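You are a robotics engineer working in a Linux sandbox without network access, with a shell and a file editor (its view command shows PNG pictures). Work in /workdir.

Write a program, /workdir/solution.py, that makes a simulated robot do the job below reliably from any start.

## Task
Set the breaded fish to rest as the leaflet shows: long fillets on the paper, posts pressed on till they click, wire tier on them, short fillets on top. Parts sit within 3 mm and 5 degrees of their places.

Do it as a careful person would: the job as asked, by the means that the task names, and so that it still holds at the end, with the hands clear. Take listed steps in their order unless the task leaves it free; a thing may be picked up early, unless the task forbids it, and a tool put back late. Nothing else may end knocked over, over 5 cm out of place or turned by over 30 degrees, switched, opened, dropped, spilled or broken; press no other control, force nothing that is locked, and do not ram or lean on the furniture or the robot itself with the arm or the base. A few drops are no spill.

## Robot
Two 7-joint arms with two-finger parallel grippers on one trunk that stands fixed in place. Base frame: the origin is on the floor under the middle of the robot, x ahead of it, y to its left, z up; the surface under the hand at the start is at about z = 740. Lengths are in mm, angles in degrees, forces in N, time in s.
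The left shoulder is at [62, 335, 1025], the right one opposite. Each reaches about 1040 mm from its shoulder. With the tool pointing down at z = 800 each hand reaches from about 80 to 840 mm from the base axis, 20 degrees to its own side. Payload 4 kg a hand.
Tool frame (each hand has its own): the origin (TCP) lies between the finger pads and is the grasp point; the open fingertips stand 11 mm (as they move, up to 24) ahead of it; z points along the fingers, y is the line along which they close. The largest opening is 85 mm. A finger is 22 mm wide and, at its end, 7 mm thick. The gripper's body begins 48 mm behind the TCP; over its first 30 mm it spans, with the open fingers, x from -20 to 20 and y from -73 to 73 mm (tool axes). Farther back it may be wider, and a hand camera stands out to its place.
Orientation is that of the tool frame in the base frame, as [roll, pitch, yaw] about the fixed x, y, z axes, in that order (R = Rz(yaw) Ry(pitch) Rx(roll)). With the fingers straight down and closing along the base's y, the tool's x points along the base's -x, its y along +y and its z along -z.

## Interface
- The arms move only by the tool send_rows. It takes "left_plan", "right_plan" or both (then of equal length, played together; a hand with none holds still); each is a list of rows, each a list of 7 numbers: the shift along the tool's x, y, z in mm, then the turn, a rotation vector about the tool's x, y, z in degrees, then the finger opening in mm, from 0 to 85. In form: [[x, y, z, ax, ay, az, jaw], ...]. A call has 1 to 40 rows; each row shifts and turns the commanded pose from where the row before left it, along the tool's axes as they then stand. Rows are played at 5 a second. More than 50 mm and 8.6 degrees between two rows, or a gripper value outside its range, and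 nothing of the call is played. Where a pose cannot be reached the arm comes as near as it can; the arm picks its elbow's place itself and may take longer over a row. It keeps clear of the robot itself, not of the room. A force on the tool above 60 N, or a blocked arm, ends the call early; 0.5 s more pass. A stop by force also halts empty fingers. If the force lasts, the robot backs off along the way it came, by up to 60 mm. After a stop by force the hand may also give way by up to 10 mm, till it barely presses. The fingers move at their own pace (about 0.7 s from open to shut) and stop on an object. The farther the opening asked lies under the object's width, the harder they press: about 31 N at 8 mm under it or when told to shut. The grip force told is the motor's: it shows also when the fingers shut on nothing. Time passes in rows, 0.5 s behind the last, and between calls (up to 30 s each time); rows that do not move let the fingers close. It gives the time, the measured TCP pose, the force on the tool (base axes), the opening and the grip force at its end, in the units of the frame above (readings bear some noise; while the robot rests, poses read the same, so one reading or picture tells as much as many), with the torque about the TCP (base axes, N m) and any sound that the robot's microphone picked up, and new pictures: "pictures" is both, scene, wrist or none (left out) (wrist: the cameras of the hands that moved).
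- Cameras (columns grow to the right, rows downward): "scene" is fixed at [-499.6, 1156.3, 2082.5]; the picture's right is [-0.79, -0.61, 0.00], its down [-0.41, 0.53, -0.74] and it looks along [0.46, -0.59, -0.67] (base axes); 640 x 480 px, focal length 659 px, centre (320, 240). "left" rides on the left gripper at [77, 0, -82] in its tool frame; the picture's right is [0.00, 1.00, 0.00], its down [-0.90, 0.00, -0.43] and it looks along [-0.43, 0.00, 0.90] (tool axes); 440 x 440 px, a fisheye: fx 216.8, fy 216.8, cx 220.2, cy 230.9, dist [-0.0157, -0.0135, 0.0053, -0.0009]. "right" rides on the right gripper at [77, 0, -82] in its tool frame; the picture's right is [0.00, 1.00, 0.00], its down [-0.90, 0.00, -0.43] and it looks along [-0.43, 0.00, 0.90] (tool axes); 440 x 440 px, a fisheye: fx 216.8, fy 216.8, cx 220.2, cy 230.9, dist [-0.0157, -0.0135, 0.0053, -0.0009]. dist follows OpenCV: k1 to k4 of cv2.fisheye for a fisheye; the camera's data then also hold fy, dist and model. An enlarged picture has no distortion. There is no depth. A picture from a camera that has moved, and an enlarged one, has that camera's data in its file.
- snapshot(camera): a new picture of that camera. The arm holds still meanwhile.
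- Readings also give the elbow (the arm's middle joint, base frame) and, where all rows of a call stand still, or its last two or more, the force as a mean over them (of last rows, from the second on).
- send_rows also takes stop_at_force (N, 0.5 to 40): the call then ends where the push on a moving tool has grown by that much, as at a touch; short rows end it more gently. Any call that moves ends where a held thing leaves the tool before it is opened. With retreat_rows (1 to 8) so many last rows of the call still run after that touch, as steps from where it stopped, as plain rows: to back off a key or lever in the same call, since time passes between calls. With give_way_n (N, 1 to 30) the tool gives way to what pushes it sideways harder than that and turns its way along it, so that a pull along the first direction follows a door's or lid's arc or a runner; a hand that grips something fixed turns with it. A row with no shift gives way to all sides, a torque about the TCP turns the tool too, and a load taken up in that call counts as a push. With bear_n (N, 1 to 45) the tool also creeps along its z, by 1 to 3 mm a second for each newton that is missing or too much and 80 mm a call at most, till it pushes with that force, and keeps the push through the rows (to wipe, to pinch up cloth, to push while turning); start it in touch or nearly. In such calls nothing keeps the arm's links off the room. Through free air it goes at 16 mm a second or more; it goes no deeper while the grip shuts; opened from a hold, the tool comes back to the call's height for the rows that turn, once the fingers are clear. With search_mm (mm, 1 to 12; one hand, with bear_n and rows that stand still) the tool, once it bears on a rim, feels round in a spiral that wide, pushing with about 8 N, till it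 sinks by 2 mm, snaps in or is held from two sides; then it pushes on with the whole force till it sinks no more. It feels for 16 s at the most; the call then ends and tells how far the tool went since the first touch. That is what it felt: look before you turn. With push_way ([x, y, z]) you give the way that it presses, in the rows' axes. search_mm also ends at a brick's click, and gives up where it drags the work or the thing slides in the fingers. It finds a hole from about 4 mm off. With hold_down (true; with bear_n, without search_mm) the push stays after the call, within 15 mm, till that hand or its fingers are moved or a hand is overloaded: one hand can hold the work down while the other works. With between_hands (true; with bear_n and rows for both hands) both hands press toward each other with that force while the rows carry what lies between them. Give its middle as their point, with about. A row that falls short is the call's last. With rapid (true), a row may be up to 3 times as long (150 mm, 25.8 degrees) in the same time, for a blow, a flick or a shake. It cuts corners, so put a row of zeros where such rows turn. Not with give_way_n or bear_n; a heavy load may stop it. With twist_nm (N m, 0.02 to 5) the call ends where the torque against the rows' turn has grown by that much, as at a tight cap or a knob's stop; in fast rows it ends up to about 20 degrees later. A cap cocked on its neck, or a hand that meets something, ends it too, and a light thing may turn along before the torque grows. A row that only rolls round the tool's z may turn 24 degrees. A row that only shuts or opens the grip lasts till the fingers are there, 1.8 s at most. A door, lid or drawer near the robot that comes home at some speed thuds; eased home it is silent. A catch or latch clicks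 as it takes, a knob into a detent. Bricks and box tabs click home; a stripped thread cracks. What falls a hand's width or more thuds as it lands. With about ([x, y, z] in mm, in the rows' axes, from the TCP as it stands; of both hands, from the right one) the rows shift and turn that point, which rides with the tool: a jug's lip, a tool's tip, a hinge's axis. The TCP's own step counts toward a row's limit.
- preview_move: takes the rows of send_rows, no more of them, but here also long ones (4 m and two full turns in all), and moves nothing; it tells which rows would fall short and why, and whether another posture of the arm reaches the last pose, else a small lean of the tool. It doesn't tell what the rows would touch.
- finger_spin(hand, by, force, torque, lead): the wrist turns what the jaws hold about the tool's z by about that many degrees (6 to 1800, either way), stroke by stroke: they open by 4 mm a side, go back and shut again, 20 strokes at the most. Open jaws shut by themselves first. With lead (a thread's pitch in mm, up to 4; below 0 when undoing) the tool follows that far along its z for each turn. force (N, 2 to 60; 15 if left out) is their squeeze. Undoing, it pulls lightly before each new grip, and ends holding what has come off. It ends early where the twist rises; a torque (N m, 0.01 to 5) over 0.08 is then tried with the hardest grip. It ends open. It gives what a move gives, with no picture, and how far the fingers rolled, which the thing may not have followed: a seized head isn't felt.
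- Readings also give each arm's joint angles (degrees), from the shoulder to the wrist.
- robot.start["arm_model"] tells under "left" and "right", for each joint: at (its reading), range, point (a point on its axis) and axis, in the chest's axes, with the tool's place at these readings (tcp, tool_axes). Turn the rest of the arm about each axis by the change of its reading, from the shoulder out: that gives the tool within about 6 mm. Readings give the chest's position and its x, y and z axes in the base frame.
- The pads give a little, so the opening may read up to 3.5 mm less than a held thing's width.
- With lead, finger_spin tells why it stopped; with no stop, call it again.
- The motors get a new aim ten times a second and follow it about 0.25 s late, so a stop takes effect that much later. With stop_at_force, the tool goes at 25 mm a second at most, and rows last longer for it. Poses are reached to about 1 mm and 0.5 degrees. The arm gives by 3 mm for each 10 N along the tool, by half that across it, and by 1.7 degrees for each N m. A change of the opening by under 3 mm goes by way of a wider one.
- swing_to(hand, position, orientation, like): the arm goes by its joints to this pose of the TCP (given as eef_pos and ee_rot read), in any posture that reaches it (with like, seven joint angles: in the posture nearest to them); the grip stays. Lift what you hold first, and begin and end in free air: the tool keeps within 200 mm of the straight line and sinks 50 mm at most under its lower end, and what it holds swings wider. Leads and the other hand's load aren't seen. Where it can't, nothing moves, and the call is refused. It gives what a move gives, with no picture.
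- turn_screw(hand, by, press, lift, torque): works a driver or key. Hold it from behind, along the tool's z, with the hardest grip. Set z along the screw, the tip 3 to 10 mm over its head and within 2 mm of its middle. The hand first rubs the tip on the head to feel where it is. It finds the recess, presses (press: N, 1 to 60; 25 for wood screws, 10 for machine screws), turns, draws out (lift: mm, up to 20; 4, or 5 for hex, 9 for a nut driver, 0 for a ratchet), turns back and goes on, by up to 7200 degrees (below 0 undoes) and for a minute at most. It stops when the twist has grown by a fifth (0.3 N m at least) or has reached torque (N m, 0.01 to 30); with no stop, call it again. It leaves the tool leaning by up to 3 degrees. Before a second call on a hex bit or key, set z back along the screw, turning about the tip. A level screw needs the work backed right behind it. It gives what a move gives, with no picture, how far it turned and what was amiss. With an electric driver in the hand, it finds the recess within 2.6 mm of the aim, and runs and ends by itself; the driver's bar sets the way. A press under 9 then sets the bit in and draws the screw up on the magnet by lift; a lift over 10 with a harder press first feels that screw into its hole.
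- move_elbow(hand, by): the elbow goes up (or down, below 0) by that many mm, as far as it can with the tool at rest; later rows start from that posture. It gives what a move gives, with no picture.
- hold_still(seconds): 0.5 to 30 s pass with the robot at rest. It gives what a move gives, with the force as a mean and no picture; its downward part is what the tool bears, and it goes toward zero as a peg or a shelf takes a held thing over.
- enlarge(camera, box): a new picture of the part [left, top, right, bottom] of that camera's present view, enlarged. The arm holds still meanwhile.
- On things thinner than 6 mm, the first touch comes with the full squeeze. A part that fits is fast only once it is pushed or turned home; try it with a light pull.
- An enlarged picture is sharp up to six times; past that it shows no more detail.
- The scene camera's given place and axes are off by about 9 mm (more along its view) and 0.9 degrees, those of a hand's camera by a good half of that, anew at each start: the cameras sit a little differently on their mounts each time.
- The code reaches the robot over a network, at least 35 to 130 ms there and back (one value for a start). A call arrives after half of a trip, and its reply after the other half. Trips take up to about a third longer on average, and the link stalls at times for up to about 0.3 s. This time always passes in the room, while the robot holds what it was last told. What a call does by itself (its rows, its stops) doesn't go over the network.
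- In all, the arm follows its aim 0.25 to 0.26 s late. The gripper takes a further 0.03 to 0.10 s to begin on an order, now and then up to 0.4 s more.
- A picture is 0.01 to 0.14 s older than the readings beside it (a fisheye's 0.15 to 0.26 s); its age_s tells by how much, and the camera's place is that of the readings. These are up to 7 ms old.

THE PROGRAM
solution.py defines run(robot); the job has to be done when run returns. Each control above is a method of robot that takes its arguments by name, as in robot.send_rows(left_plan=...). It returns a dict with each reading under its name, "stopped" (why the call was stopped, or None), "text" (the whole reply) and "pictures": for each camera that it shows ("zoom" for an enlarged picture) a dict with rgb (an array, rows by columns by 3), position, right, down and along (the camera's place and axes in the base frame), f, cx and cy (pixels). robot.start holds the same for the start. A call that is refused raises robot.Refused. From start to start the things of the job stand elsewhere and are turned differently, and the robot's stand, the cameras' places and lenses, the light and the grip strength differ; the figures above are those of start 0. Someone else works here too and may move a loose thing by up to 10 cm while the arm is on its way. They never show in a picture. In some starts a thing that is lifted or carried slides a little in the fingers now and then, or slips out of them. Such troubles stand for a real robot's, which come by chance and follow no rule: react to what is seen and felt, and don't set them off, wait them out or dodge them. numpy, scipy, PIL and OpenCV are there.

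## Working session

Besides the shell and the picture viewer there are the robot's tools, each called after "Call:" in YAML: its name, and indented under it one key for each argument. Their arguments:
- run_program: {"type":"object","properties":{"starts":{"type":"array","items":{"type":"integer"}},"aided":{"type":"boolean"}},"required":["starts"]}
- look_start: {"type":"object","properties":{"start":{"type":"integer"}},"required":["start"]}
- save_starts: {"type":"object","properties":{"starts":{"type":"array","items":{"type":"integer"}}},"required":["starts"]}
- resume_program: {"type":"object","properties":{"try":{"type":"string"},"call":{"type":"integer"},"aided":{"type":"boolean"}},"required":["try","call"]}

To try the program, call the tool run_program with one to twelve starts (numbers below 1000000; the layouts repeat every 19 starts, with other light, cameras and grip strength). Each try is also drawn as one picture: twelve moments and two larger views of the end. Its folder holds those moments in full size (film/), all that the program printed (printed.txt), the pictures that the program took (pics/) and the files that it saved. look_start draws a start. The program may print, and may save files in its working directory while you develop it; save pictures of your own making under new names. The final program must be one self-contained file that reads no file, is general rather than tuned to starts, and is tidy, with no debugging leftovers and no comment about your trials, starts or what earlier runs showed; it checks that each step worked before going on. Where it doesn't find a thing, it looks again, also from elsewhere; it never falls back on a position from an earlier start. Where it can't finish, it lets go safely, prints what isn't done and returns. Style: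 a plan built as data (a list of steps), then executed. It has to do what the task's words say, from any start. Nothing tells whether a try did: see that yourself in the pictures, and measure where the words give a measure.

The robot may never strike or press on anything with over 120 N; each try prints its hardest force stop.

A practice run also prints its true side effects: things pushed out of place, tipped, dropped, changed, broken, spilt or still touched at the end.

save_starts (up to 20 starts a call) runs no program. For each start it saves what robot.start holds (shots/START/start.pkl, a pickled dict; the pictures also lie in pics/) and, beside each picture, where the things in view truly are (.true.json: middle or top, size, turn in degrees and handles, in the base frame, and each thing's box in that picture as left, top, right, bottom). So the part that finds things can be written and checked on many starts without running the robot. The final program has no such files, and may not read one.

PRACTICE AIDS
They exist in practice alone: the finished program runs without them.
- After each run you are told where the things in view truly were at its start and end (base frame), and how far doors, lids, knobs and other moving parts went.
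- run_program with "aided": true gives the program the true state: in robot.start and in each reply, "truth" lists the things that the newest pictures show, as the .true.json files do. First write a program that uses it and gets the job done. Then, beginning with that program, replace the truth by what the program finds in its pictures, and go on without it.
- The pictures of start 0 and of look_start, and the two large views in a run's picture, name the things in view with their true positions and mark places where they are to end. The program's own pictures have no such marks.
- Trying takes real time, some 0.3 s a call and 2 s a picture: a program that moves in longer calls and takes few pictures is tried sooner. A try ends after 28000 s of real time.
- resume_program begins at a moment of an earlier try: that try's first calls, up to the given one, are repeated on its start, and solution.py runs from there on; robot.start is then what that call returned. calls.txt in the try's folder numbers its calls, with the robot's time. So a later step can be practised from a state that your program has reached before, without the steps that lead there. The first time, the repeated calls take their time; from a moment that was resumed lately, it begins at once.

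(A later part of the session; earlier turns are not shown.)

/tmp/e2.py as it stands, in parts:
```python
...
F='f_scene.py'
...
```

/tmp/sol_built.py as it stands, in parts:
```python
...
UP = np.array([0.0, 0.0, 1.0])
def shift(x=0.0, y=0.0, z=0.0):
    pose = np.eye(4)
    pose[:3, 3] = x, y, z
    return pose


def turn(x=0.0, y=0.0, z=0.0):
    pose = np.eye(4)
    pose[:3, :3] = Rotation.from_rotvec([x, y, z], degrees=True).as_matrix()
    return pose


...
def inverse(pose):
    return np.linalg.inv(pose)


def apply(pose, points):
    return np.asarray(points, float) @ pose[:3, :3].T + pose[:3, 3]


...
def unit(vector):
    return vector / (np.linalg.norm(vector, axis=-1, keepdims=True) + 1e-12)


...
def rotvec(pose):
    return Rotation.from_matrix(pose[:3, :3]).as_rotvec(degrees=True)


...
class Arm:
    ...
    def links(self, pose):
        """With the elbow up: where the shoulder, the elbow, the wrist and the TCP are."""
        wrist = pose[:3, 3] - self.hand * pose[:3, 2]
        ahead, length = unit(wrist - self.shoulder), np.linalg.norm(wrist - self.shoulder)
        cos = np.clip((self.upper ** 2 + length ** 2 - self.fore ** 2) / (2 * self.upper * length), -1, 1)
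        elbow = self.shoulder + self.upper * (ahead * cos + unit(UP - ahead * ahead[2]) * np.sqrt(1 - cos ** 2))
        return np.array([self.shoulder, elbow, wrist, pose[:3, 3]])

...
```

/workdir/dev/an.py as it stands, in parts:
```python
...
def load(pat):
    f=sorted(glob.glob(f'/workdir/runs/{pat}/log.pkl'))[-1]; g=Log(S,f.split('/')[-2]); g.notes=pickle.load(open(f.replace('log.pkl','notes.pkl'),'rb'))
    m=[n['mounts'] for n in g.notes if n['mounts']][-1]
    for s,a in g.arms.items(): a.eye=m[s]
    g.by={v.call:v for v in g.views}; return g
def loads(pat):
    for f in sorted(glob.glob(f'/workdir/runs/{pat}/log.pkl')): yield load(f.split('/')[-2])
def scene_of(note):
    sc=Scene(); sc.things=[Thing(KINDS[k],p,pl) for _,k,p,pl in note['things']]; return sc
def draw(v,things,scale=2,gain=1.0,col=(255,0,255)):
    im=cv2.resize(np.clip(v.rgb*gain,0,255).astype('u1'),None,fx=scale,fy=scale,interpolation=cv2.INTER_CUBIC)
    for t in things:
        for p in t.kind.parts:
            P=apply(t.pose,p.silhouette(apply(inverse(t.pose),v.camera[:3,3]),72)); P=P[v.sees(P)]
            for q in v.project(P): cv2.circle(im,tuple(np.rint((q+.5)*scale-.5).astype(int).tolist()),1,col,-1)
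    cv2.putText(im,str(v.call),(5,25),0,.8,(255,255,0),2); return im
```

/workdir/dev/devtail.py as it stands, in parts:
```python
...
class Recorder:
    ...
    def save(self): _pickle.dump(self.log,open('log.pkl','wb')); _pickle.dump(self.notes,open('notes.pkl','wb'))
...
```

```bash
cd /workdir/dev; export OMP_NUM_THREADS=1 OPENBLAS_NUM_THREADS=1; cat > t_e2.py <<'E'
from show import *
for g in loads(sys.argv[1]):
    tray=[t for t in g.L[0][2]['truth'] if 'tray' in t['name']]
    E=np.array([r['right_elbow'] for n,k,r,t in g.L if 'right_elbow' in r]); F=np.array([r['left_elbow'] for n,k,r,t in g.L if 'left_elbow' in r])
    J=np.array([r['right_joint angles'] for n,k,r,t in g.L if 'right_elbow' in r]); K=np.array([r['left_joint angles'] for n,k,r,t in g.L if 'left_elbow' in r])
    print(g.name,tray[0]['centre'],'R elbow min y',E[E[:,1].argmin()],'min z',E[:,2].min(),'L max y',F[F[:,1].argmax()],'min z',F[:,2].min(),'j3',J[:,2].min(),J[:,2].max(),K[:,2].min(),K[:,2].max())
    print('   swings',[(i,n,k['hand']) for i,(n,k,r,t) in enumerate(g.L) if n in('swing_to',)], 'elbow moves',sum(n=='move_elbow' for n,k,r,t in g.L))
E
python3 t_e2.py '014*'
```

```text
014_start51 [510.0, -250.0, 756.0] R elbow min y [ 387.9 -406.4 1279.6] min z 1124.6 L max y [  96.3  448.4 1427.9] min z 1230.5 j3 -40.4 74.7 -69.4 49.0
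   swings [] elbow moves 4
014_start57 [460.0, -300.0, 756.0] R elbow min y [ 354.7 -569.4 1205.8] min z 1145.0 L max y [  72.1  469.7 1421.1] min z 1248.8 j3 -82.8 32.2 -68.4 61.8
   swings [] elbow moves 5
014_start58 [610.0, -200.0, 756.0] R elbow min y [ 338.7 -542.1 1259.3] min z 1174.1 L max y [ 217.7  596.7 1310.6] min z 1146.8 j3 -75.6 50.6 -61.0 62.6
   swings [] elbow moves 5
014_start59 [510.0, -300.0, 756.0] R elbow min y [ 262.  -562.2 1317.5] min z 1072.5 L max y [ 214.6  602.5 1307.5] min z 1179.0 j3 -78.8 68.9 -64.6 56.1
   swings [] elbow moves 3
014_start65 [610.0, -200.0, 756.0] R elbow min y [ 263.6 -523.  1339.7] min z 1159.6 L max y [ 229.6  569.5 1328.4] min z 1090.9 j3 -73.8 36.2 -74.6 64.8
   swings [] elbow moves 6
014_start74 [560.0, -300.0, 756.0] R elbow min y [ 375.3 -506.1 1239.5] min z 1173.9 L max y [ 206.3  623.1 1288.3] min z 1185.4 j3 -86.1 60.6 -90.0 70.8
   swings [] elbow moves 19
```

```bash
cd /workdir/dev; export OMP_NUM_THREADS=1 OPENBLAS_NUM_THREADS=1; cat > t_e3.py <<'E'
from show import *
R=[]
for g in loads('01[24]*'):
    for side in ('left','right'):
        a=g.arms[side]; prev=None
        for i,(n,k,r,t) in enumerate(g.L):
            if side+'_plan' in k or k.get('hand')==side:
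                P=shift(*r[side+'_eef_pos']); P[:3,:3]=Rotation.from_euler('xyz',r[side+'_ee_rot'],degrees=True).as_matrix()
                S_,E,W,T=a.links(P); ax=unit(W-S_); up=unit(UP-ax*ax[2]); left=np.cross(up,ax)
                e=np.array(r[side+'_elbow'])-S_; sw=np.degrees(np.arctan2(e@left,e@up))
                z=-P[:3,2]; fol=np.degrees(np.arctan2(z@left,z@up))
                if len(k.get(side+'_plan',[]))>9 and prev is not None: R.append((side=='left',sw,fol,prev[0],prev[1],r[side+'_joint angles'][4],r[side+'_joint angles'][5],r[side+'_joint angles'][3],np.linalg.norm(E-r[side+'_elbow']),E[1],r[side+'_elbow'][1],i,int(g.name[-2:])))
                prev=(sw,fol)
R=np.array(R); np.save('/tmp/R.npy',R)
for s in (0,1):
    A=R[R[:,0]==s]; X=np.c_[A[:,2],A[:,3],A[:,4],np.ones(len(A))]; c=np.linalg.lstsq(X,A[:,1],rcond=None)[0]; res=A[:,1]-X@c
    print(s,len(A),c,res.std(),np.percentile(res,[0,1,5,95,99,100]))
    X=np.c_[A[:,2],np.ones(len(A))]; c=np.linalg.lstsq(X,A[:,1],rcond=None)[0]; res=A[:,1]-X@c
    print(s,c,res.std(),np.percentile(res,[0,1,5,95,99,100]))
A=R[R[:,0]==0]; print(A[np.argsort(A[:,10])[:25]].round())
E
python3 t_e3.py; python3 - <<'E'
import pickle
s=pickle.load(open('/workdir/shots/0/start.pkl','rb')); print(s['arm_model']['right'])
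E
```

```text
0 452 [ 0.53  0.5  -0.18 -5.27] 13.829212480343127 [-50.7  -39.64 -28.37  19.92  25.43  32.84]
0 [  0.7  -10.19] 16.00109484516484 [-57.79 -45.04 -29.16  22.16  31.74  41.59]
1 495 [ 0.43  0.72 -0.45  0.57] 12.215499502505487 [-33.34 -26.61 -18.54  21.33  34.7   47.25]
1 [0.43 3.24] 18.654908278642164 [-54.78 -48.22 -26.83  31.88  49.12  53.09]
[[   0.  -59.  -49.  -27.  -12.    7.   84.   87.  245. -356. -569.  410.   57.]
 [   0.  -27.   -0.  -27.    0.   41.   42.  106.  134. -441. -559.  186.   59.]
 [   0.  -27.    0.  -28.    0.   41.   42.  108.  136. -426. -550.  185.   59.]
 [   0.  -57.  -50.  -59.  -52.    6.   64.   78.  220. -347. -542.  316.   58.]
 [   0.  -61.  -53.  -64.  -56.    8.   62.   75.  225. -346. -542.  314.   58.]
 [   0.  -64.  -56.  -65.  -57.    8.   62.   73.  228. -346. -541.  313.   58.]
 [   0.  -65.  -57.  -43.  -10.    9.   62.   71.  228. -347. -540.  299.   58.]
 [   0.  -51.  -45.  -55.  -49.    5.   65.   83.  205. -351. -537.  318.   58.]
 [   0.  -55.  -49.  -57.  -50.    6.   64.   80.  212. -348. -537.  317.   58.]
 [   0.  -59.  -52.  -61.  -53.    7.   63.   76.  220. -346. -537.  315.   58.]
 [   0.  -36.  -35.  -22.    6.    0.   51.   79.  144. -399. -534.  100.   58.]
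 [   0.  -58.  -58.  -34.  -12.    0.   95.   61.  177. -368. -525.  281.   57.]
 [   0.  -45.  -44.  -31.   -6.    0.   17.  105.  216. -325. -523.  278.   65.]
 [   0.  -28.    0.  -66.   -0.   30.   59.  101.  134. -396. -522.  179.   59.]
 [   0.  -46.  -56.  -34.    0.  -12.   58.   78.  181. -341. -506.  238.   74.]
 [   0.  -41.  -56.  -29.    0.  -18.   57.   86.  174. -340. -502.  499.   59.]
 [   0.  -26.   -0.  -66.    0.   26.   59.  111.  132. -372. -496.  211.   59.]
 [   0.  -48.    0.  -19.    4.   41.   73.  108.  235. -307. -493.  748.   74.]
 [   0.  -71.  -26.    6.   26.   43.   78.   73.  254. -292. -492.  145.   59.]
 [   0.  -36.  -56.  -26.   -0.  -23.   58.   86.  153. -341. -486.  524.   59.]
 [   0.  -45.    0.  -18.    4.   39.   72.  108.  219. -305. -482.  679.   74.]
 [   0.  -11.   -0.  -10.    0.   13.   46.   88.   46. -435. -477.  123.   57.]
 [   0.  -23.   -5.   -2.    0.   20.   57.   86.   98. -381. -475.  744.   74.]
 [   0.  -39.  -57.  -22.  -11.  -14.  100.   51.  105. -377. -474.  315.   59.]
 [   0.  -41.    0.  -15.    4.   37.   70.  108.  204. -306. -473.  585.   74.]]
{'at': [29.42, 28.41, 56.75, 79.67, -23.57, 84.26, -153.6], 'range': [[-175.0, 175.0], [-126.0, 126.0], [-175.0, 175.0], [2.0, 145.0], [-175.0, 175.0], [-117.0, 117.0], [-175.0, 175.0]], 'point': [[60.0, -330.0, -128.4], [62.6, -334.7, 0.0], [152.9, -291.1, 185.1], [242.5, -236.6, 367.6], [430.7, -323.3, 344.4], [525.2, -370.0, 333.9], [525.5, -369.9, 166.5]], 'axis': [[0.0, 0.0, 1.0], [-0.4912, 0.8711, 0.0], [-0.4144, -0.2336, -0.8796], [0.3715, 0.8389, -0.3978], [-0.8916, 0.4418, 0.0989], [0.444, 0.896, 0.0001], [-0.001, 0.0003, 1.0]], 'slides': [False, False, False, False, False, False, False], 'tcp': [525.6, -369.9, 24.4], 'tool_axes': [[-1.0, -0.0008, -0.001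], [-0.0008, 1.0, -0.0003], [0.001, -0.0003, -1.0]]}
```

```bash
cd /workdir/dev; export OMP_NUM_THREADS=1 OPENBLAS_NUM_THREADS=1; cat > t_ik.py <<'E'
from show import *
from scipy.optimize import minimize
def chain(model,q):
    T=np.eye(4); P=[];A=[]
    for p,a,d in zip(model['point'],model['axis'],q-np.array(model['at'])):
        P.append(apply(T,p)); A.append(T[:3,:3]@a); T=T@shift(*p)@turn(*(np.array(a)*d))@shift(*-np.array(p))
    tool=shift(*model['tcp']); tool[:3,:3]=np.array(model['tool_axes']).T
    return np.array(P),np.array(A),T@tool
def sim(model,q,rows,w,pull=0):
    q=np.array(q,float); P,A,T=chain(model,q); aim=T
    for row in rows:
        aim=aim@shift(*row[:3])@turn(*row[3:6])
        for _ in range(2):
            J=np.r_[np.cross(A,T[:3,3]-P).T/1000,A.T]; e=np.r_[(aim-T)[:3,3]/1000,np.radians(rotvec(aim@inverse(T)))]
            Jw=J*w; q=q+np.degrees(Jw.T@np.linalg.solve(Jw@J.T+1e-4*np.eye(6),e)); P,A,T=chain(model,q)
    return q,P[3]
D=[]
for g in loads('014*'):
    st=g.L[0][2]
    for side in ('left','right'):
        for i,(n,k,r,t) in enumerate(g.L):
            if len(k.get(side+'_plan',[]))>12 and not r['stopped']:
                j=[x[2] for x in g.L[:i] if side+'_joint angles' in x[2]][-1]
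                D.append((st['arm_model'][side],j[side+'_joint angles'],k[side+'_plan'],np.array(r[side+'_joint angles']),np.array(r[side+'_elbow'])-st['chest position'],side,g.name,i))
D=D[::4]; print(len(D))
for w in (np.ones(7),np.array([1,1,1,1,2,2,2.]),np.array([1,1,1,1,.5,.5,.5])):
    E=[(sim(m,q,rows,w)[1]-e)*[1,1 if s=='left' else -1,1] for m,q,rows,q1,e,s,*_ in D]; n=np.linalg.norm(E,axis=1); print(w,np.percentile(n,[50,75,90,97,100]).round(),np.mean(E,0))
for m,q,rows,q1,e,s,*x in D[:25]:
    qq,ee=sim(m,q,rows,np.ones(7)); print(s,len(rows),np.round(q),q1.round(),(qq-q1).round(),(ee-e).round())
E
timeout 550 python3 -u t_ik.py
```

```text
144
[1. 1. 1. 1. 1. 1. 1.] [ 3.  5.  6.  7. 55.] [0.26 0.75 0.03]
[1. 1. 1. 1. 2. 2. 2.] [ 16.  31.  40.  64. 100.] [-1.76  0.46  2.33]
[1.  1.  1.  1.  0.5 0.5 0.5] [ 22.  39.  61. 102. 114.] [ 5.12 -0.03 -7.21]
left 29 [ -2.  26. -31.  78.  13.  79. 151.] [-35.  15.  14. 111.  -4.  55.  51.] [ 0. -0.  0.  0. -0.  0.  0.] [-4. -2.  1.]
left 24 [-31.  15. -34. 110.  10.  58. 130.] [-45.  14.   2. 111.  -0.  54.  47.] [-1.  0. -1. -0.  0. -0. -1.] [1. 4. 1.]
left 16 [ 16.  44. -39.  85.  35.  74.  23.] [-31.  20. -56. 115.   6.  36.  31.] [-0.  0. -1. -0.  1.  0. -1.] [-0.  2. -1.]
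left 17 [ -0.  56. -22.  65.  21.  63.  37.] [  8.  34. -28.  94.  19.  56.  32.] [-1.  0. -1.  0.  1.  0. -0.] [-1.  2.  0.]
left 18 [-12.  25.  -9. 128.   9.  28.  11.] [ 11.  29. -26. 104.  16.  51.  16.] [ 1.  0.  1.  0. -0. -0.  0.] [ 3. -6.  1.]
left 15 [ 16.  25. -12. 107.   7.  49. -18.] [ 14.  21. -10. 134.   9.  26. -17.] [-0.  0. -0.  0.  0. -0. -0.] [-0.  1.  3.]
left 26 [-11.  58.   6.  54.  -5.  68. -40.] [  24.   44.   12.   68.  -10.   72. -102.] [ 1.  0.  1. -0. -1.  0. -0.] [-1. -3.  1.]
right 33 [  32.   26.   75.  110.  -27.   66. -107.] [  1.  25.  27.  88. -20.  58.  31.] [ 0. -0.  0.  1. -0. -1.  1.] [-2.  3.  3.]
right 26 [ 74.  53.  29.  58.  -1.  75. -95.] [49. 58. -1. 42.  1. 92. -0.] [ 0.  0.  0.  0. -0. -0.  0.] [-1. -2. -2.]
right 40 [ 33.  58. -38.  39.  18. 107. 142.] [-13.  14.  13. 112.  -4.  55.  28.] [ 1. -0.  1.  1. -0. -1.  1.] [ 2.  1. -0.]
right 19 [  60.   57.   31.   56.  -27.   73. -122.] [ 3. 36. 10. 87. -7. 58. 12.] [ 0. -0.  0.  1.  0. -0. -0.] [-3.  2.  2.]
right 20 [ 49.  45. -14.  77.  11.  58.  26.] [-10.  13.  16. 113.  -4.  54.  28.] [ 1.  0.  2. -0. -1.  0.  1.] [ 4.  4. -0.]
right 23 [ 12.  36. -21. 112.  21.  36. 136.] [44. 60. -1. 35.  1. 84. 46.] [ 0.  0.  1. -0. -1.  0.  0.] [-2.  2.  1.]
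right 24 [ 28.  32.  15. 118. -16.  32.  -3.] [50. 46. -4. 65.  3. 69. 36.] [-1.  0. -2. -0.  1.  0. -0.] [ 5. -3. -0.]
right 15 [ 35.  50. -22.  55.   6.  78.  89.] [ 13.  77. -38.  31. -14.  98. 111.] [-0. -0.  0.  0. -0. -0. -0.] [-2. -2.  1.]
left 29 [-27.  15.  23. 112.  -7.  54.  54.] [   6.   28.   62.  101.  -27.   68. -112.] [ 0. -0. -1.  0.  0. -1. -1.] [-3.  2.  0.]
left 25 [-36.  14.  13. 112.  -4.  54.  51.] [  13.    6.   -4.  125.  -12.   42. -124.] [-0. -0. -0.  0. -1.  0.  1.] [ 0.  1. -1.]
left 21 [  9.  35. -63. 115.  52.  61.  56.] [-22.  41. -68.  96.  24.  55.  47.] [-0. -0.  0. -0. -0.  0. -0.] [-2.  1.  2.]
left 15 [  5.  40. -42.  91.  29.  60.  -9.] [ -8.  47. -39.  90.  34.  55.   2.] [ 0. -0.  0.  0. -1. -1.  0.] [ 0.  1. -0.]
left 14 [-22.  21. -26. 135.  13.  39. -14.] [-27. -13. -24. 133.  -1.  50. -25.] [-2. -1. -1.  0. -1.  0.  2.] [-4. -3. -0.]
left 14 [ 20.  47. -38.  76.  29.  79.  -1.] [ 36.  56. -36.  70.  30.  75. -13.] [-0. -0. -0.  0.  0.  0.  0.] [-0.  5.  2.]
left 26 [-18.  41.  26.  96. -23.  48.  66.] [ 38.  26.  30. 105. -20.  52.   2.] [-1. -0. -2.  0.  2. -1. -2.] [2. 6. 1.]
right 33 [   4.   14.   32.  109.   -9.   59. -128.] [-19.  23.  -2.  88.  -4.  55.  18.] [-0. -0. -0. -0. -0.  0.  1.] [-1.  1.  1.]
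right 32 [  53.   62.   12.   33.    0.  104. -151.] [  75.   12.    0.  132.   70.   36. -120.] [ 2. -0.  2.  0. -0. -0. -0.] [-3.  2.  1.]
right 39 [ -3.  64. -59.  55.  11.  86.  96.] [-38.  15. -18. 111.   6.  55.  18.] [-1. -0. -1.  0.  0. -0. -0.] [-1.  2.  5.]
```

View /workdir/runs/014_start74/film.png

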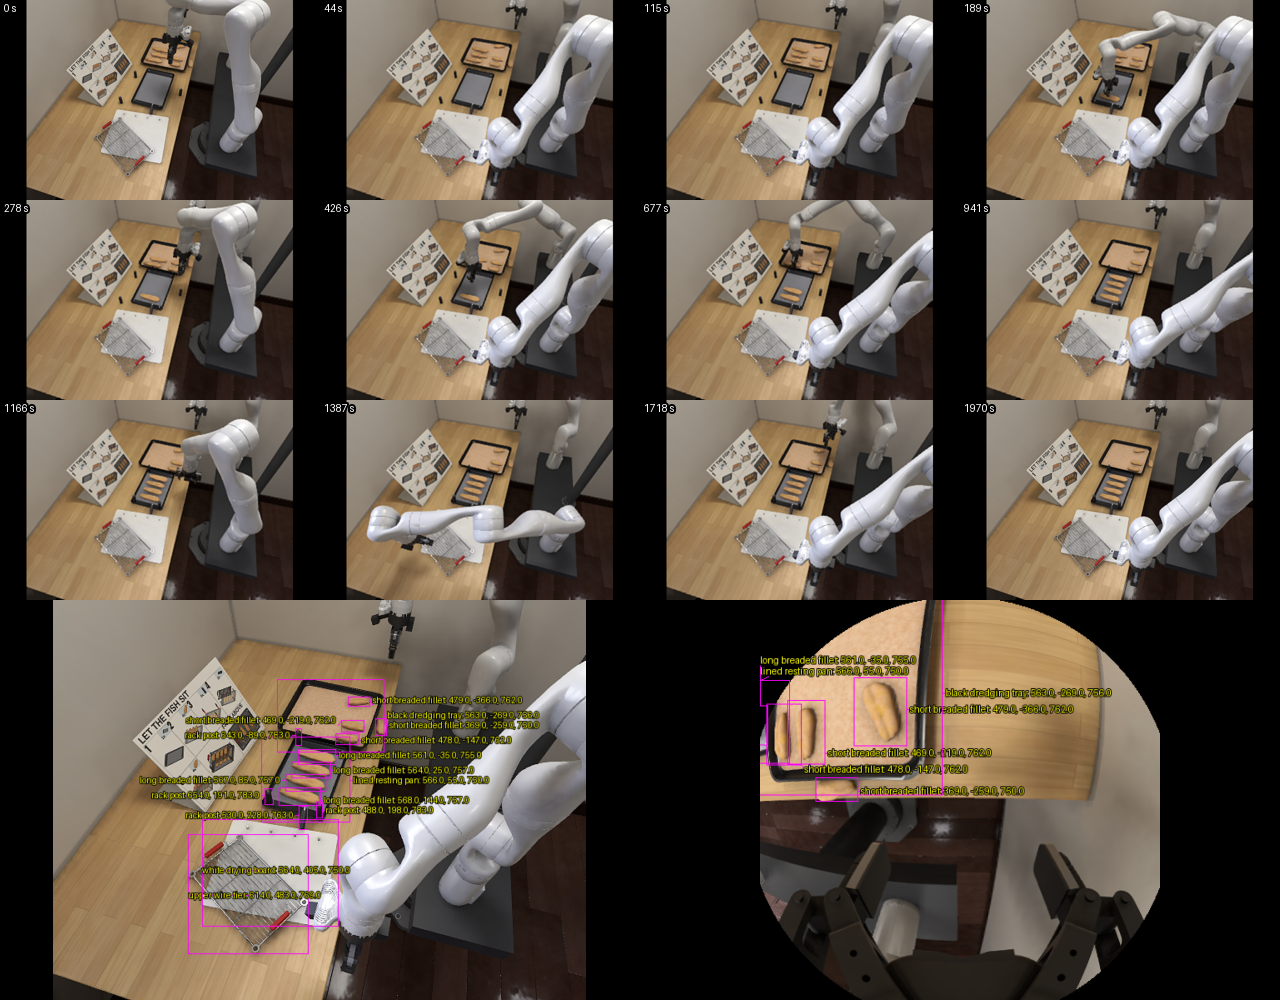

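```bash
cd /workdir/dev; export OMP_NUM_THREADS=1 OPENBLAS_NUM_THREADS=1; timeout 550 python3 -u show.py 014_start74 notes 48 420 | cut -c1-330 | grep -v "let_go\| take \|side_views\|check_pan\|push_home"
```

```text
49  watch long fillet moved [-1.2  0.3  0. ] 0.6 err [0.1 0.1 0.5] 1.2 q 0.74 0.39
51  watch long fillet moved [0.1 0.3 0. ] -0.4 err [0.2 0.4 0.5] 0.8 q 0.78 0.24
58  see_load long fillet load [ 1.5  0.5 25. ] err [0.3 0.3 0.6] 0.3 q 0.86 0.81
60  see_load long fillet load [ 1.7  0.6 25. ] err [ 0.9  0.1 -0.2] 0.4 q 0.90
68  watch long fillet moved [ 0.  -0.1  0. ] 0.0 err [ 0.4  0.2 -0.5] 0.4 q 0.91 0.23
68  lay_fillet ['long fillet', 0] -> True
68  choose long fillet at [ 679. -478.  740.] right jaw 58.0 lean 0 cost 1.0 
70  watch long fillet moved [ 0.5 -0.3  0. ] 0.0 err [-1.1 -0.5  0.5] -0.3 q 0.77 0.44
72  watch long fillet moved [ 0.9 -0.1  0. ] 0.3 err [-0.2 -0.5  0.5] -0.0 q 0.78 0.37
81  see_load long fillet load [ 1.6  0.9 38.6] err [62.3 -0.2 95.8] 1.4 q 
81  lay_fillet ['long fillet', 1] -> raised Lost('a long fillet slipped out of the fingers')
81  recover [] -> 
102  take_stock [('pa', 566, 53), ('tr', 560, -261), ('le', 815, 75), ('lo', 568, 143), ('ti', 614, 483), ('lo', 665, -441), ('lo', 609, -211), ('lo', 637, -149), ('sh', 367, -257), ('sh', 478, -359), ('sh', 476, -140), ('sh', 467, -213), ('po', 722, -13), ('po', 735, 222), ('po', 382, 59)]
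146  take_stock [('pa', 566, 53), ('tr', 560, -260), ('le', 815, 75), ('lo', 568, 143), ('ti', 613, 483), ('lo', 638, -150), ('sh', 476, -140), ('sh', 478, -358), ('lo', 610, -213), ('sh', 467, -213), ('lo', 664, -442), ('sh', 368, -258), ('po', 382, 60), ('po', 722, -13), ('po', 735, 222), ('po', 526, 262)]
146  find_parts [] -> True
146  choose long fillet at [ 664. -442.  740.] right jaw 58.0 lean 0 cost 0.0 
149  watch long fillet moved [-0.2 -0.3  0. ] -0.0 err [-0.2 -1.   1.5] -178.0 tilt 174/0 q 0.76 0.62
151  watch long fillet moved [0.9 0.7 0. ] 0.5 err [ 0.7 -0.3  1.5] -177.6 tilt 174/0 q 0.69 0.69
159  see_load long fillet load [-0.   0.5 38.5] err [61.3 -2.8 93.8] 1.5 q 
159  lay_fillet ['long fillet', 1] -> raised Lost('a long fillet slipped out of the fingers')
159  recover [] -> 
180  take_stock [('pa', 566, 53), ('tr', 562, -268), ('le', 815, 75), ('lo', 568, 143), ('ti', 614, 484), ('lo', 665, -456), ('lo', 612, -219), ('lo', 641, -154), ('sh', 478, -145), ('sh', 481, -367), ('sh', 471, -219), ('sh', 367, -258), ('po', 735, 222), ('po', 722, -13), ('po', 382, 59)]
225  take_stock [('pa', 566, 53), ('tr', 563, -268), ('le', 813, 54), ('lo', 568, 143), ('ti', 614, 483), ('lo', 666, -457), ('lo', 641, -157), ('lo', 612, -219), ('sh', 478, -148), ('sh', 481, -366), ('sh', 470, -219), ('sh', 367, -258), ('po', 383, 59), ('po', 722, -13), ('po', 735, 222), ('po', 526, 262)]
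225  find_parts [] -> True
225  choose long fillet at [ 612. -219.  752.] right jaw 52.0 lean 0 cost 2.2 
228  watch long fillet moved [0.  0.8 0. ] 0.4 err [0.8 0.7 0.5] 0.7 q 0.74 0.34
230  watch long fillet moved [-0.2 -0.4  0. ] -0.2 err [0.6 0.3 0.5] 0.6 q 0.78 0.20
237  see_load long fillet load [-3.3 -0.4 26.2] err [ 0.2  0.4 -0.3] 0.9 q 0.74 0.85
243  see_load long fillet load [-3.1 -0.4 26.2] err [ 0.4 -0.1  0.3] 0.8 q 0.93
251  watch long fillet moved [0.2 0.1 0. ] -0.1 err [ 0.7 -0.5 -0.5] 0.7 q 0.91 0.31
251  lay_fillet ['long fillet', 1] -> True
251  choose long fillet at [ 641. -157.  752.] right jaw 47.0 lean 0 cost 4.4 
253  watch long fillet moved [-0.8 -0.9  0. ] 0.3 err [ 0.1 -0.4  0.5] 1.5 q 0.70 0.44
255  watch long fillet moved [-0.3  0.   0. ] -0.4 err [-0.2 -0.4  0.5] 1.2 q 0.77 0.32
255  lay_fillet ['long fillet', 2] -> False
255  choose long fillet at [ 640. -156.  752.] right jaw 47.0 lean 0 cost 8.0 
257  watch long fillet moved [0.4 0.3 0. ] -0.1 err [ 0.2 -0.   0.5] 1.0 q 0.73 0.42
259  watch long fillet moved [-0.3 -0.3  0. ] -0.3 err [-0.1 -0.4  0.5] 0.7 q 0.78 0.28
266  see_load long fillet load [24.3  0.5 25.5] err [ 0.5 -0.6 -0.2] 0.2 q 0.85 0.82
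268  see_load long fillet load [24.7  0.5 25.5] err [ 0.8  0.1 -0.4] 0.8 q 0.92
276  watch long fillet moved [ 0.3 -0.6  0. ] 0.1 err [ 0.9 -0.4 -0.5] 0.9 q 0.92 0.22
276  lay_fillet ['long fillet', 2] -> True
276  choose long fillet at [ 666. -457.  740.] right jaw 0.0 lean 0 cost 65.0 NOT FINAL
278  watch long fillet moved [-0.2 -1.8  0. ] 0.1 err [-1.1 -1.2  1.5] -178.3 tilt 174/0 q 0.80 0.50
280  watch long fillet moved [0.5 1.4 0. ] 0.3 err [-0.6  0.2  1.5] -178.0 tilt 174/0 q 0.85 0.56
287  watch long fillet moved [-0.7 -1.5  0. ] -0.7 err [-0.5 -1.3  1.5] -178.7 tilt 174/0 q 0.73 0.25
287  drag [] -> 
287  lay_fillet ['long fillet', 3] -> False
287  choose long fillet at [ 659. -482.  740.] right jaw 58.0 lean 0 cost 0.0 
289  watch long fillet moved [0.1 0.1 0. ] -0.1 err [-0.4 -1.3  1.5] -178.7 tilt 174/0 q 0.73 0.30
291  watch long fillet moved [-0.1  0.2  0. ] 0.1 err [-0.5 -1.1  1.5] -178.6 tilt 174/0 q 0.69 0.10
298  see_load long fillet load [ 3.4  3.3 24.3] err [2.8 1.2 1.5] -174.9 tilt 174/0 q 0.50 0.81
300  see_load long fillet load [ 3.5  1.  24.3] err [0.5 1.1 1.6] -178.0 tilt 174/0 q 0.71
308  watch long fillet moved [ 0.1 -0.9  0. ] 0.1 err [-0.3  0.7  1.5] -178.4 tilt 174/0 q 0.85 0.24
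308  lay_fillet ['long fillet', 3] -> True
308  make_room [] -> True
308  choose post at [735. 222. 740.] left jaw 48.0 lean 0 cost 0.9 
311  watch post moved [ 0.1 -0.4  0. ] 0.0 err [-0.1  0.1  0. ]  q 0.70
313  watch post moved [-0.1 -1.2  0. ] 0.0 err [-0.2 -1.1  0. ]  q 0.77 0.72 0.71
320  see_load post load [-0.2  0.6 48.1] err [-0.7 -0.1  0.2]  q 0.77 0.77
329 t784 press_post [0] -> True
329 t784 choose post at [383.  59. 740.] right jaw 48.0 lean 0 cost 1.7 
332  watch post moved [-0.   0.5  0. ] 0.0 err [-0.4  0.9  0. ]  q 0.66
334  watch post moved [0.1 0.  0. ] 0.0 err [-0.3  0.9  0. ]  q 0.72 0.68 0.67
341  see_load post load [-1.1 -0.2 48.6] err [-0.1  0.5 -0.2]  q 0.75 0.72
350 t823 press_post [1] -> True
350 t823 choose post at [722. -13. 740.] right jaw 48.0 lean 12 cost 3.1 
352  watch post moved [0.4 0.6 0. ] 0.0 err [0.  0.2 0. ]  q 0.68
354  watch post moved [ 0.3 -0.2  0. ] 0.0 err [0.3 0.  0. ]  q 0.70 0.68 0.68
361  see_load post load [-8.4 -0.1 47.1] err [ 0.2  0.5 -0.4]  q 0.63 0.75
370 t856 press_post [2] -> True
370 t856 choose ['post', 3] -> raised Lost('the hands cannot get at a post')
370 t856 press_post [3] -> raised Lost('the hands cannot get at a post')
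372 t859 recover [] -> 
394  take_stock [('pa', 565, 54), ('tr', 562, -268), ('le', 814, 75), ('lo', 568, 144), ('lo', 567, 84), ('lo', 564, 24), ('lo', 561, -35), ('po', 653, 191), ('po', 487, 197), ('po', 643, -89), ('ti', 613, 483), ('sh', 367, -257), ('sh', 478, -145), ('sh', 480, -366), ('sh', 470, -219)]
```

```bash
cd /workdir/dev; export OMP_NUM_THREADS=1 OPENBLAS_NUM_THREADS=1; python3 show.py 014_start74 calls 73 81 | cut -c1-260;  python3 show.py 014_start74 calls 152 159 | cut -c1-260; python3 -u show.py 014_start65 notes 200 460 | cut -c1-300 | grep -v "let_go\| take \|side_views\|push_home\|post"; cat > t_pic.py <<'E'
from show import *
g=load(sys.argv[1]); ims=[]
for c in map(int,sys.argv[2:]):
    n=[n for n in g.notes if n['things'] and n['calls'][1]>=c]; n=min(n,key=lambda n:n['calls'][1])
    ims.append(draw(g.by[c],scene_of(n).things,1.5,1.3))
while len(ims)%3: ims.append(ims[0]*0)
cv2.imwrite('/workdir/my/a.png',np.vstack([np.hstack(ims[i:i+3]) for i in range(0,len(ims),3)])[...,::-1])
E
python3 t_pic.py 014_start74 70 72 81 149 151 280
```

```text
73 send r 4 {} [676.7, -479.9, 803.8] [179.9, 0.3, -3.1] F [-0.6, 0.2, 0.7] w 57.8
74 send r 3 {} [676.8, -480.9, 797.3] [-179.9, 0.0, -3.1] F [-0.1, -0.7, -0.4] w 57.8
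75 send r 9 {'stop_at_force': 5.0} [677.6, -479.8, 770.9] [-179.8, 0.0, -3.1] F [0.8, -0.7, 0.9] w 57.8 stopped in row 9 (right hand): the force on the tool changed by as much as was asked; the commanded pose now lies on the row's line, as far along as the too
76 send r 3 {} [676.6, -479.7, 775.2] [-179.9, 0.0, -3.1] F [-0.3, -0.6, -0.5] w 57.8
77 send r 1 {} [676.9, -478.8, 778.6] [180.0, 0.0, -1.9] F [-1.3, 1.0, 4.6] w 36.0
78 send r 7 {} [677.3, -479.8, 797.5] [179.5, 0.2, -2.3] F [-1.3, -1.8, -6.0] w 35.4
79 send r 30 {} [568.9, 84.2, 883.6] [-179.7, -0.1, -1.0] F [-0.4, -1.0, -0.2] w 22.6 heard: thud
80 send r 3 {} [564.6, 82.8, 880.9] [179.7, 0.3, -0.5] F [0.1, -0.1, 0.1] w 22.6
81 snapshot right
152 send r 4 {} [661.7, -442.0, 804.3] [179.9, 0.3, 0.1] F [0.1, -0.3, -0.3] w 58.3
153 send r 3 {} [663.0, -442.7, 796.6] [179.9, 0.3, 0.1] F [0.5, 0.3, 0.3] w 58.3
154 send r 8 {'stop_at_force': 5.0} [663.7, -443.3, 771.3] [180.0, 0.3, 0.1] F [0.1, -0.7, -0.1] w 58.3 stopped in row 8 (right hand): the force on the tool changed by as much as was asked; the commanded pose now lies on the row's line, as far along as the too
155 send r 3 {} [663.8, -443.2, 774.4] [179.9, 0.3, 0.1] F [-0.3, 0.8, 0.1] w 58.3
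156 send r 1 {} [664.8, -442.1, 778.5] [179.9, 0.1, 0.2] F [-1.3, 2.1, 7.0] w 38.5
157 send r 7 {} [663.9, -442.4, 799.7] [179.9, 0.2, 0.4] F [0.1, -0.3, 0.5] w 22.4
158 send r 28 {} [563.7, 83.4, 878.8] [179.8, 0.0, -1.7] F [0.1, 0.2, 0.0] w 22.4
159 snapshot right
209  check_pan err [-0.   0.   0.5] -0.2 calls (209, 209) q 0.77 0.81
230  check_pan err [0.1 0.2 0.5] -0.2 calls (230, 230) q 0.80 0.81
251  check_pan err [0.  0.2 0.5] -0.3 calls (251, 251) q 0.72 0.78
264  check_pan err [0.1 0.1 0.5] -0.2 calls (264, 264) q 0.81 0.89 0.57
264  lay_fillet ['long fillet', 0] -> True
264  lay_fillet ['long fillet', 1] -> True
264  lay_fillet ['long fillet', 2] -> True
264  lay_fillet ['long fillet', 3] -> True
264  check_fillets ['long fillet'] -> True
264  choose tier at [561. 615. 748.] left jaw 40.0 lean 0 cost -5.5 
267  watch tier moved [-0.6  0.5  0. ] 0.1 err [-0.1  0.1  0.2] 0.4 q 0.76
269  watch tier moved [-0.2  0.7  0. ] -0.0 err [-0.3  0.8  0.2] 0.4 q 0.86 0.79
280  see_load tier load [  1.2 139.3  48.9] err [-0.  -0.6 -0.1] 0.3 tilt 2/2 q 0.75
283  see_load tier load [  0.9 140.1  48.2] err [-0.6  0.5  1.2] -0.6 q 0.67
291  seat_tier [] -> True
291  choose short fillet at [ 513. -181.  752.] left jaw 58.0 lean 0 cost 0.0 
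295  watch short fillet moved [-0.2 -0.3  0. ] 1.4 err [-0.5  0.2  0.5] 0.9 q 0.73 0.39
297  watch short fillet moved [ 0.4 -0.5  0. ] -0.5 err [-0.1 -0.3  0.5] 0.3 q 0.81 0.29
304  see_load short fillet load [ 3.2  0.6 24.9] err [0.4 0.4 0.7] 1.0 q 0.64 0.80
304  check_pan err [0.3 0.2 0.5] -0.2 calls (304, 304) q 0.64 0.80
306  see_load short fillet load [ 3.3  0.5 24.9] err [ 0.4 -0.6  0.2] 0.8 q 0.80
314  watch short fillet moved [-0.1 -0.7  0. ] 0.4 err [ 0.4 -1.1 -2.5] 1.3 q 0.86 0.31
314  lay_fillet ['short fillet', 0] -> True
314  choose short fillet at [438. 127. 740.] left jaw 58.0 lean 0 cost 0.0 
316  watch short fillet moved [ 0.7 -1.9  0. ] -0.4 err [-0.  -1.8  0.5] -0.2 q 0.58 0.06
318  watch short fillet moved [0.3 0.7 0. ] 0.6 err [ 0.3 -1.1  0.5] 0.4 q 0.70 -0.16
325  see_load short fillet load [ 2.8  0.4 25.5] err [ 0.1 -0.7  0.3] 0.4 q 0.55 0.75
325  check_pan err [0.4 0.3 0.5] -0.2 calls (325, 325) q 0.55 0.75
327  see_load short fillet load [ 2.6  0.4 25.5] err [ 1.1 -0.5  0.6] 0.7 q 0.76
335  watch short fillet moved [-0.1 -0.7  0. ] 0.6 err [ 0.5 -1.4 -2.5] 1.3 q 0.89 0.40
335  lay_fillet ['short fillet', 1] -> True
335  choose short fillet at [420. -60. 740.] left jaw 58.0 lean 0 cost 1.0 
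337  watch short fillet moved [-1.   0.7  0. ] -0.6 err [0.4 0.4 0.5] 0.1 q 0.66 0.41
339  watch short fillet moved [-0.4 -0.9  0. ] 0.7 err [ 0.  -0.5  0.5] 0.8 q 0.69 0.37
347  see_load short fillet load [-3.5 -0.4 36.6] err [60.3 -1.  57.4] 0.9 q 
347  lay_fillet ['short fillet', 2] -> raised Lost('a short fillet slipped out of the fingers')
347  recover [] -> 
371  take_stock [('pa', 642, 151), ('tr', 607, -188), ('le', 843, 156), ('lo', 640, 241), ('lo', 642, 180), ('lo', 643, 121), ('lo', 646, 62), ('po', 721, 293), ('po', 555, 288), ('po', 730, 13), ('po', 564, 8), ('ti', 643, 150), ('sh', 638, 240), ('sh', 642, 180), ('sh', 405, -55), ('sh', 529, -396
371  find_parts [] -> True
371  choose short fillet at [ 529. -396.  740.] right jaw 58.0 lean 14 cost 2.3 
375  watch short fillet moved [-2.8 -0.8  0. ] -1.4 err [-1.1 -2.3  0.5] -1.1 q 0.65 0.30
377  watch short fillet moved [0.4 0.1 0. ] 1.3 err [-0.8 -2.2  0.5] 0.3 q 0.53 0.22
384  see_load short fillet load [ 0.4  0.3 29.1] err [ 0.2 -0.6 -0.2] 0.6 tilt 1/0 q 0.69 0.78
384  check_pan err [0.1 0.7 0.5] -0.2 calls (384, 384) q 0.69 0.78
386  see_load short fillet load [ 0.4  0.3 29.1] err [-0.2 -0.5  0.2] 1.1 tilt 1/0 q 0.69
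394  watch short fillet moved [-0.1  0.7  0. ] 0.5 err [-0.2 -0.3 -2.5] 1.4 q 0.90 0.48
394  lay_fillet ['short fillet', 2] -> True
394  choose short fillet at [405. -55. 740.] right jaw 0.0 lean 0 cost 85.0 NOT FINAL
397  watch short fillet moved [-0.1 -0.6  0. ] -0.2 err [-0.5  0.   0.5] -0.3 q 0.74 0.44
399  watch short fillet moved [ 0.  -0.4  0. ] 0.7 err [-0.5 -0.4  0.5] 0.4 q 0.82 0.59
406  watch short fillet moved [ 0.5 -8.4  0. ] -0.7 err [-0.2 -0.1  0.5] -0.3 q 0.75 0.21
406  drag [] -> 
406  lay_fillet ['short fillet', 3] -> False
406  choose short fillet at [403. -20. 740.] left jaw 58.0 lean 0 cost 0.0 
410  watch short fillet moved [0.4 0.2 0. ] 0.1 err [0.2 0.1 0.5] -0.2 q 0.73 0.28
412  watch short fillet moved [-0.6 -0.1  0. ] 0.3 err [-0.4 -0.   0.5] 0.1 q 0.78 0.16
419  see_load short fillet load [-2.6  0.5 25.4] err [-0.5 -1.   1.1] 0.7 q 0.75 0.75
419  check_pan err [-0.1  1.   0.5] -0.3 calls (419, 419) q 0.75 0.75
421  see_load short fillet load [-2.7  0.5 25.4] err [-0.9 -0.   0.4] 0.7 tilt 1/1 q 0.85
429  watch short fillet moved [-0.1  0.1  0. ] 0.0 err [-0.9 -0.4 -2.5] 0.7 q 0.87 0.61
429  lay_fillet ['short fillet', 3] -> True
433  check_pan err [0.  1.3 0.5] -0.4 calls (433, 433) q 0.58 0.72 0.56
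433  choose short fillet at [638. 241. 806.] left jaw 47.0 lean 0 cost 3.2 
435  watch short fillet moved [ 0.7 -0.1  0. ] 0.0 err [ 0.3 -1.3 -2.5] 1.3 q 0.86 0.39
437  watch short fillet moved [0.2 0.1 0. ] -0.1 err [ 0.5 -1.2 -2.5] 1.2 q 0.88 0.44
444  see_load short fillet load [ 2.6  1.3 25.1] err [ 0.5 -1.3 -1.2] 1.6 q 0.22 0.80
444  check_pan err [0.2 0.6 0.5] -0.3 calls (444, 444) q 0.22 0.80
446  see_load short fillet load [ 3.2  0.8 25.1] err [ 0.7 -1.1 -2.5] 0.6 q 0.56
454  watch short fillet moved [-0.2 -0.6  0. ] 1.0 err [-0.1 -1.3 -2.5] 0.6 q 0.86 0.39
454  lay_fillet ['short fillet', 0] -> True
454  lay_fillet ['short fillet', 1] -> True
454  lay_fillet ['short fillet', 2] -> True
454  lay_fillet ['short fillet', 3] -> True
454  check_fillets ['short fillet'] -> True
456 t940 hands_clear [] -> True
```

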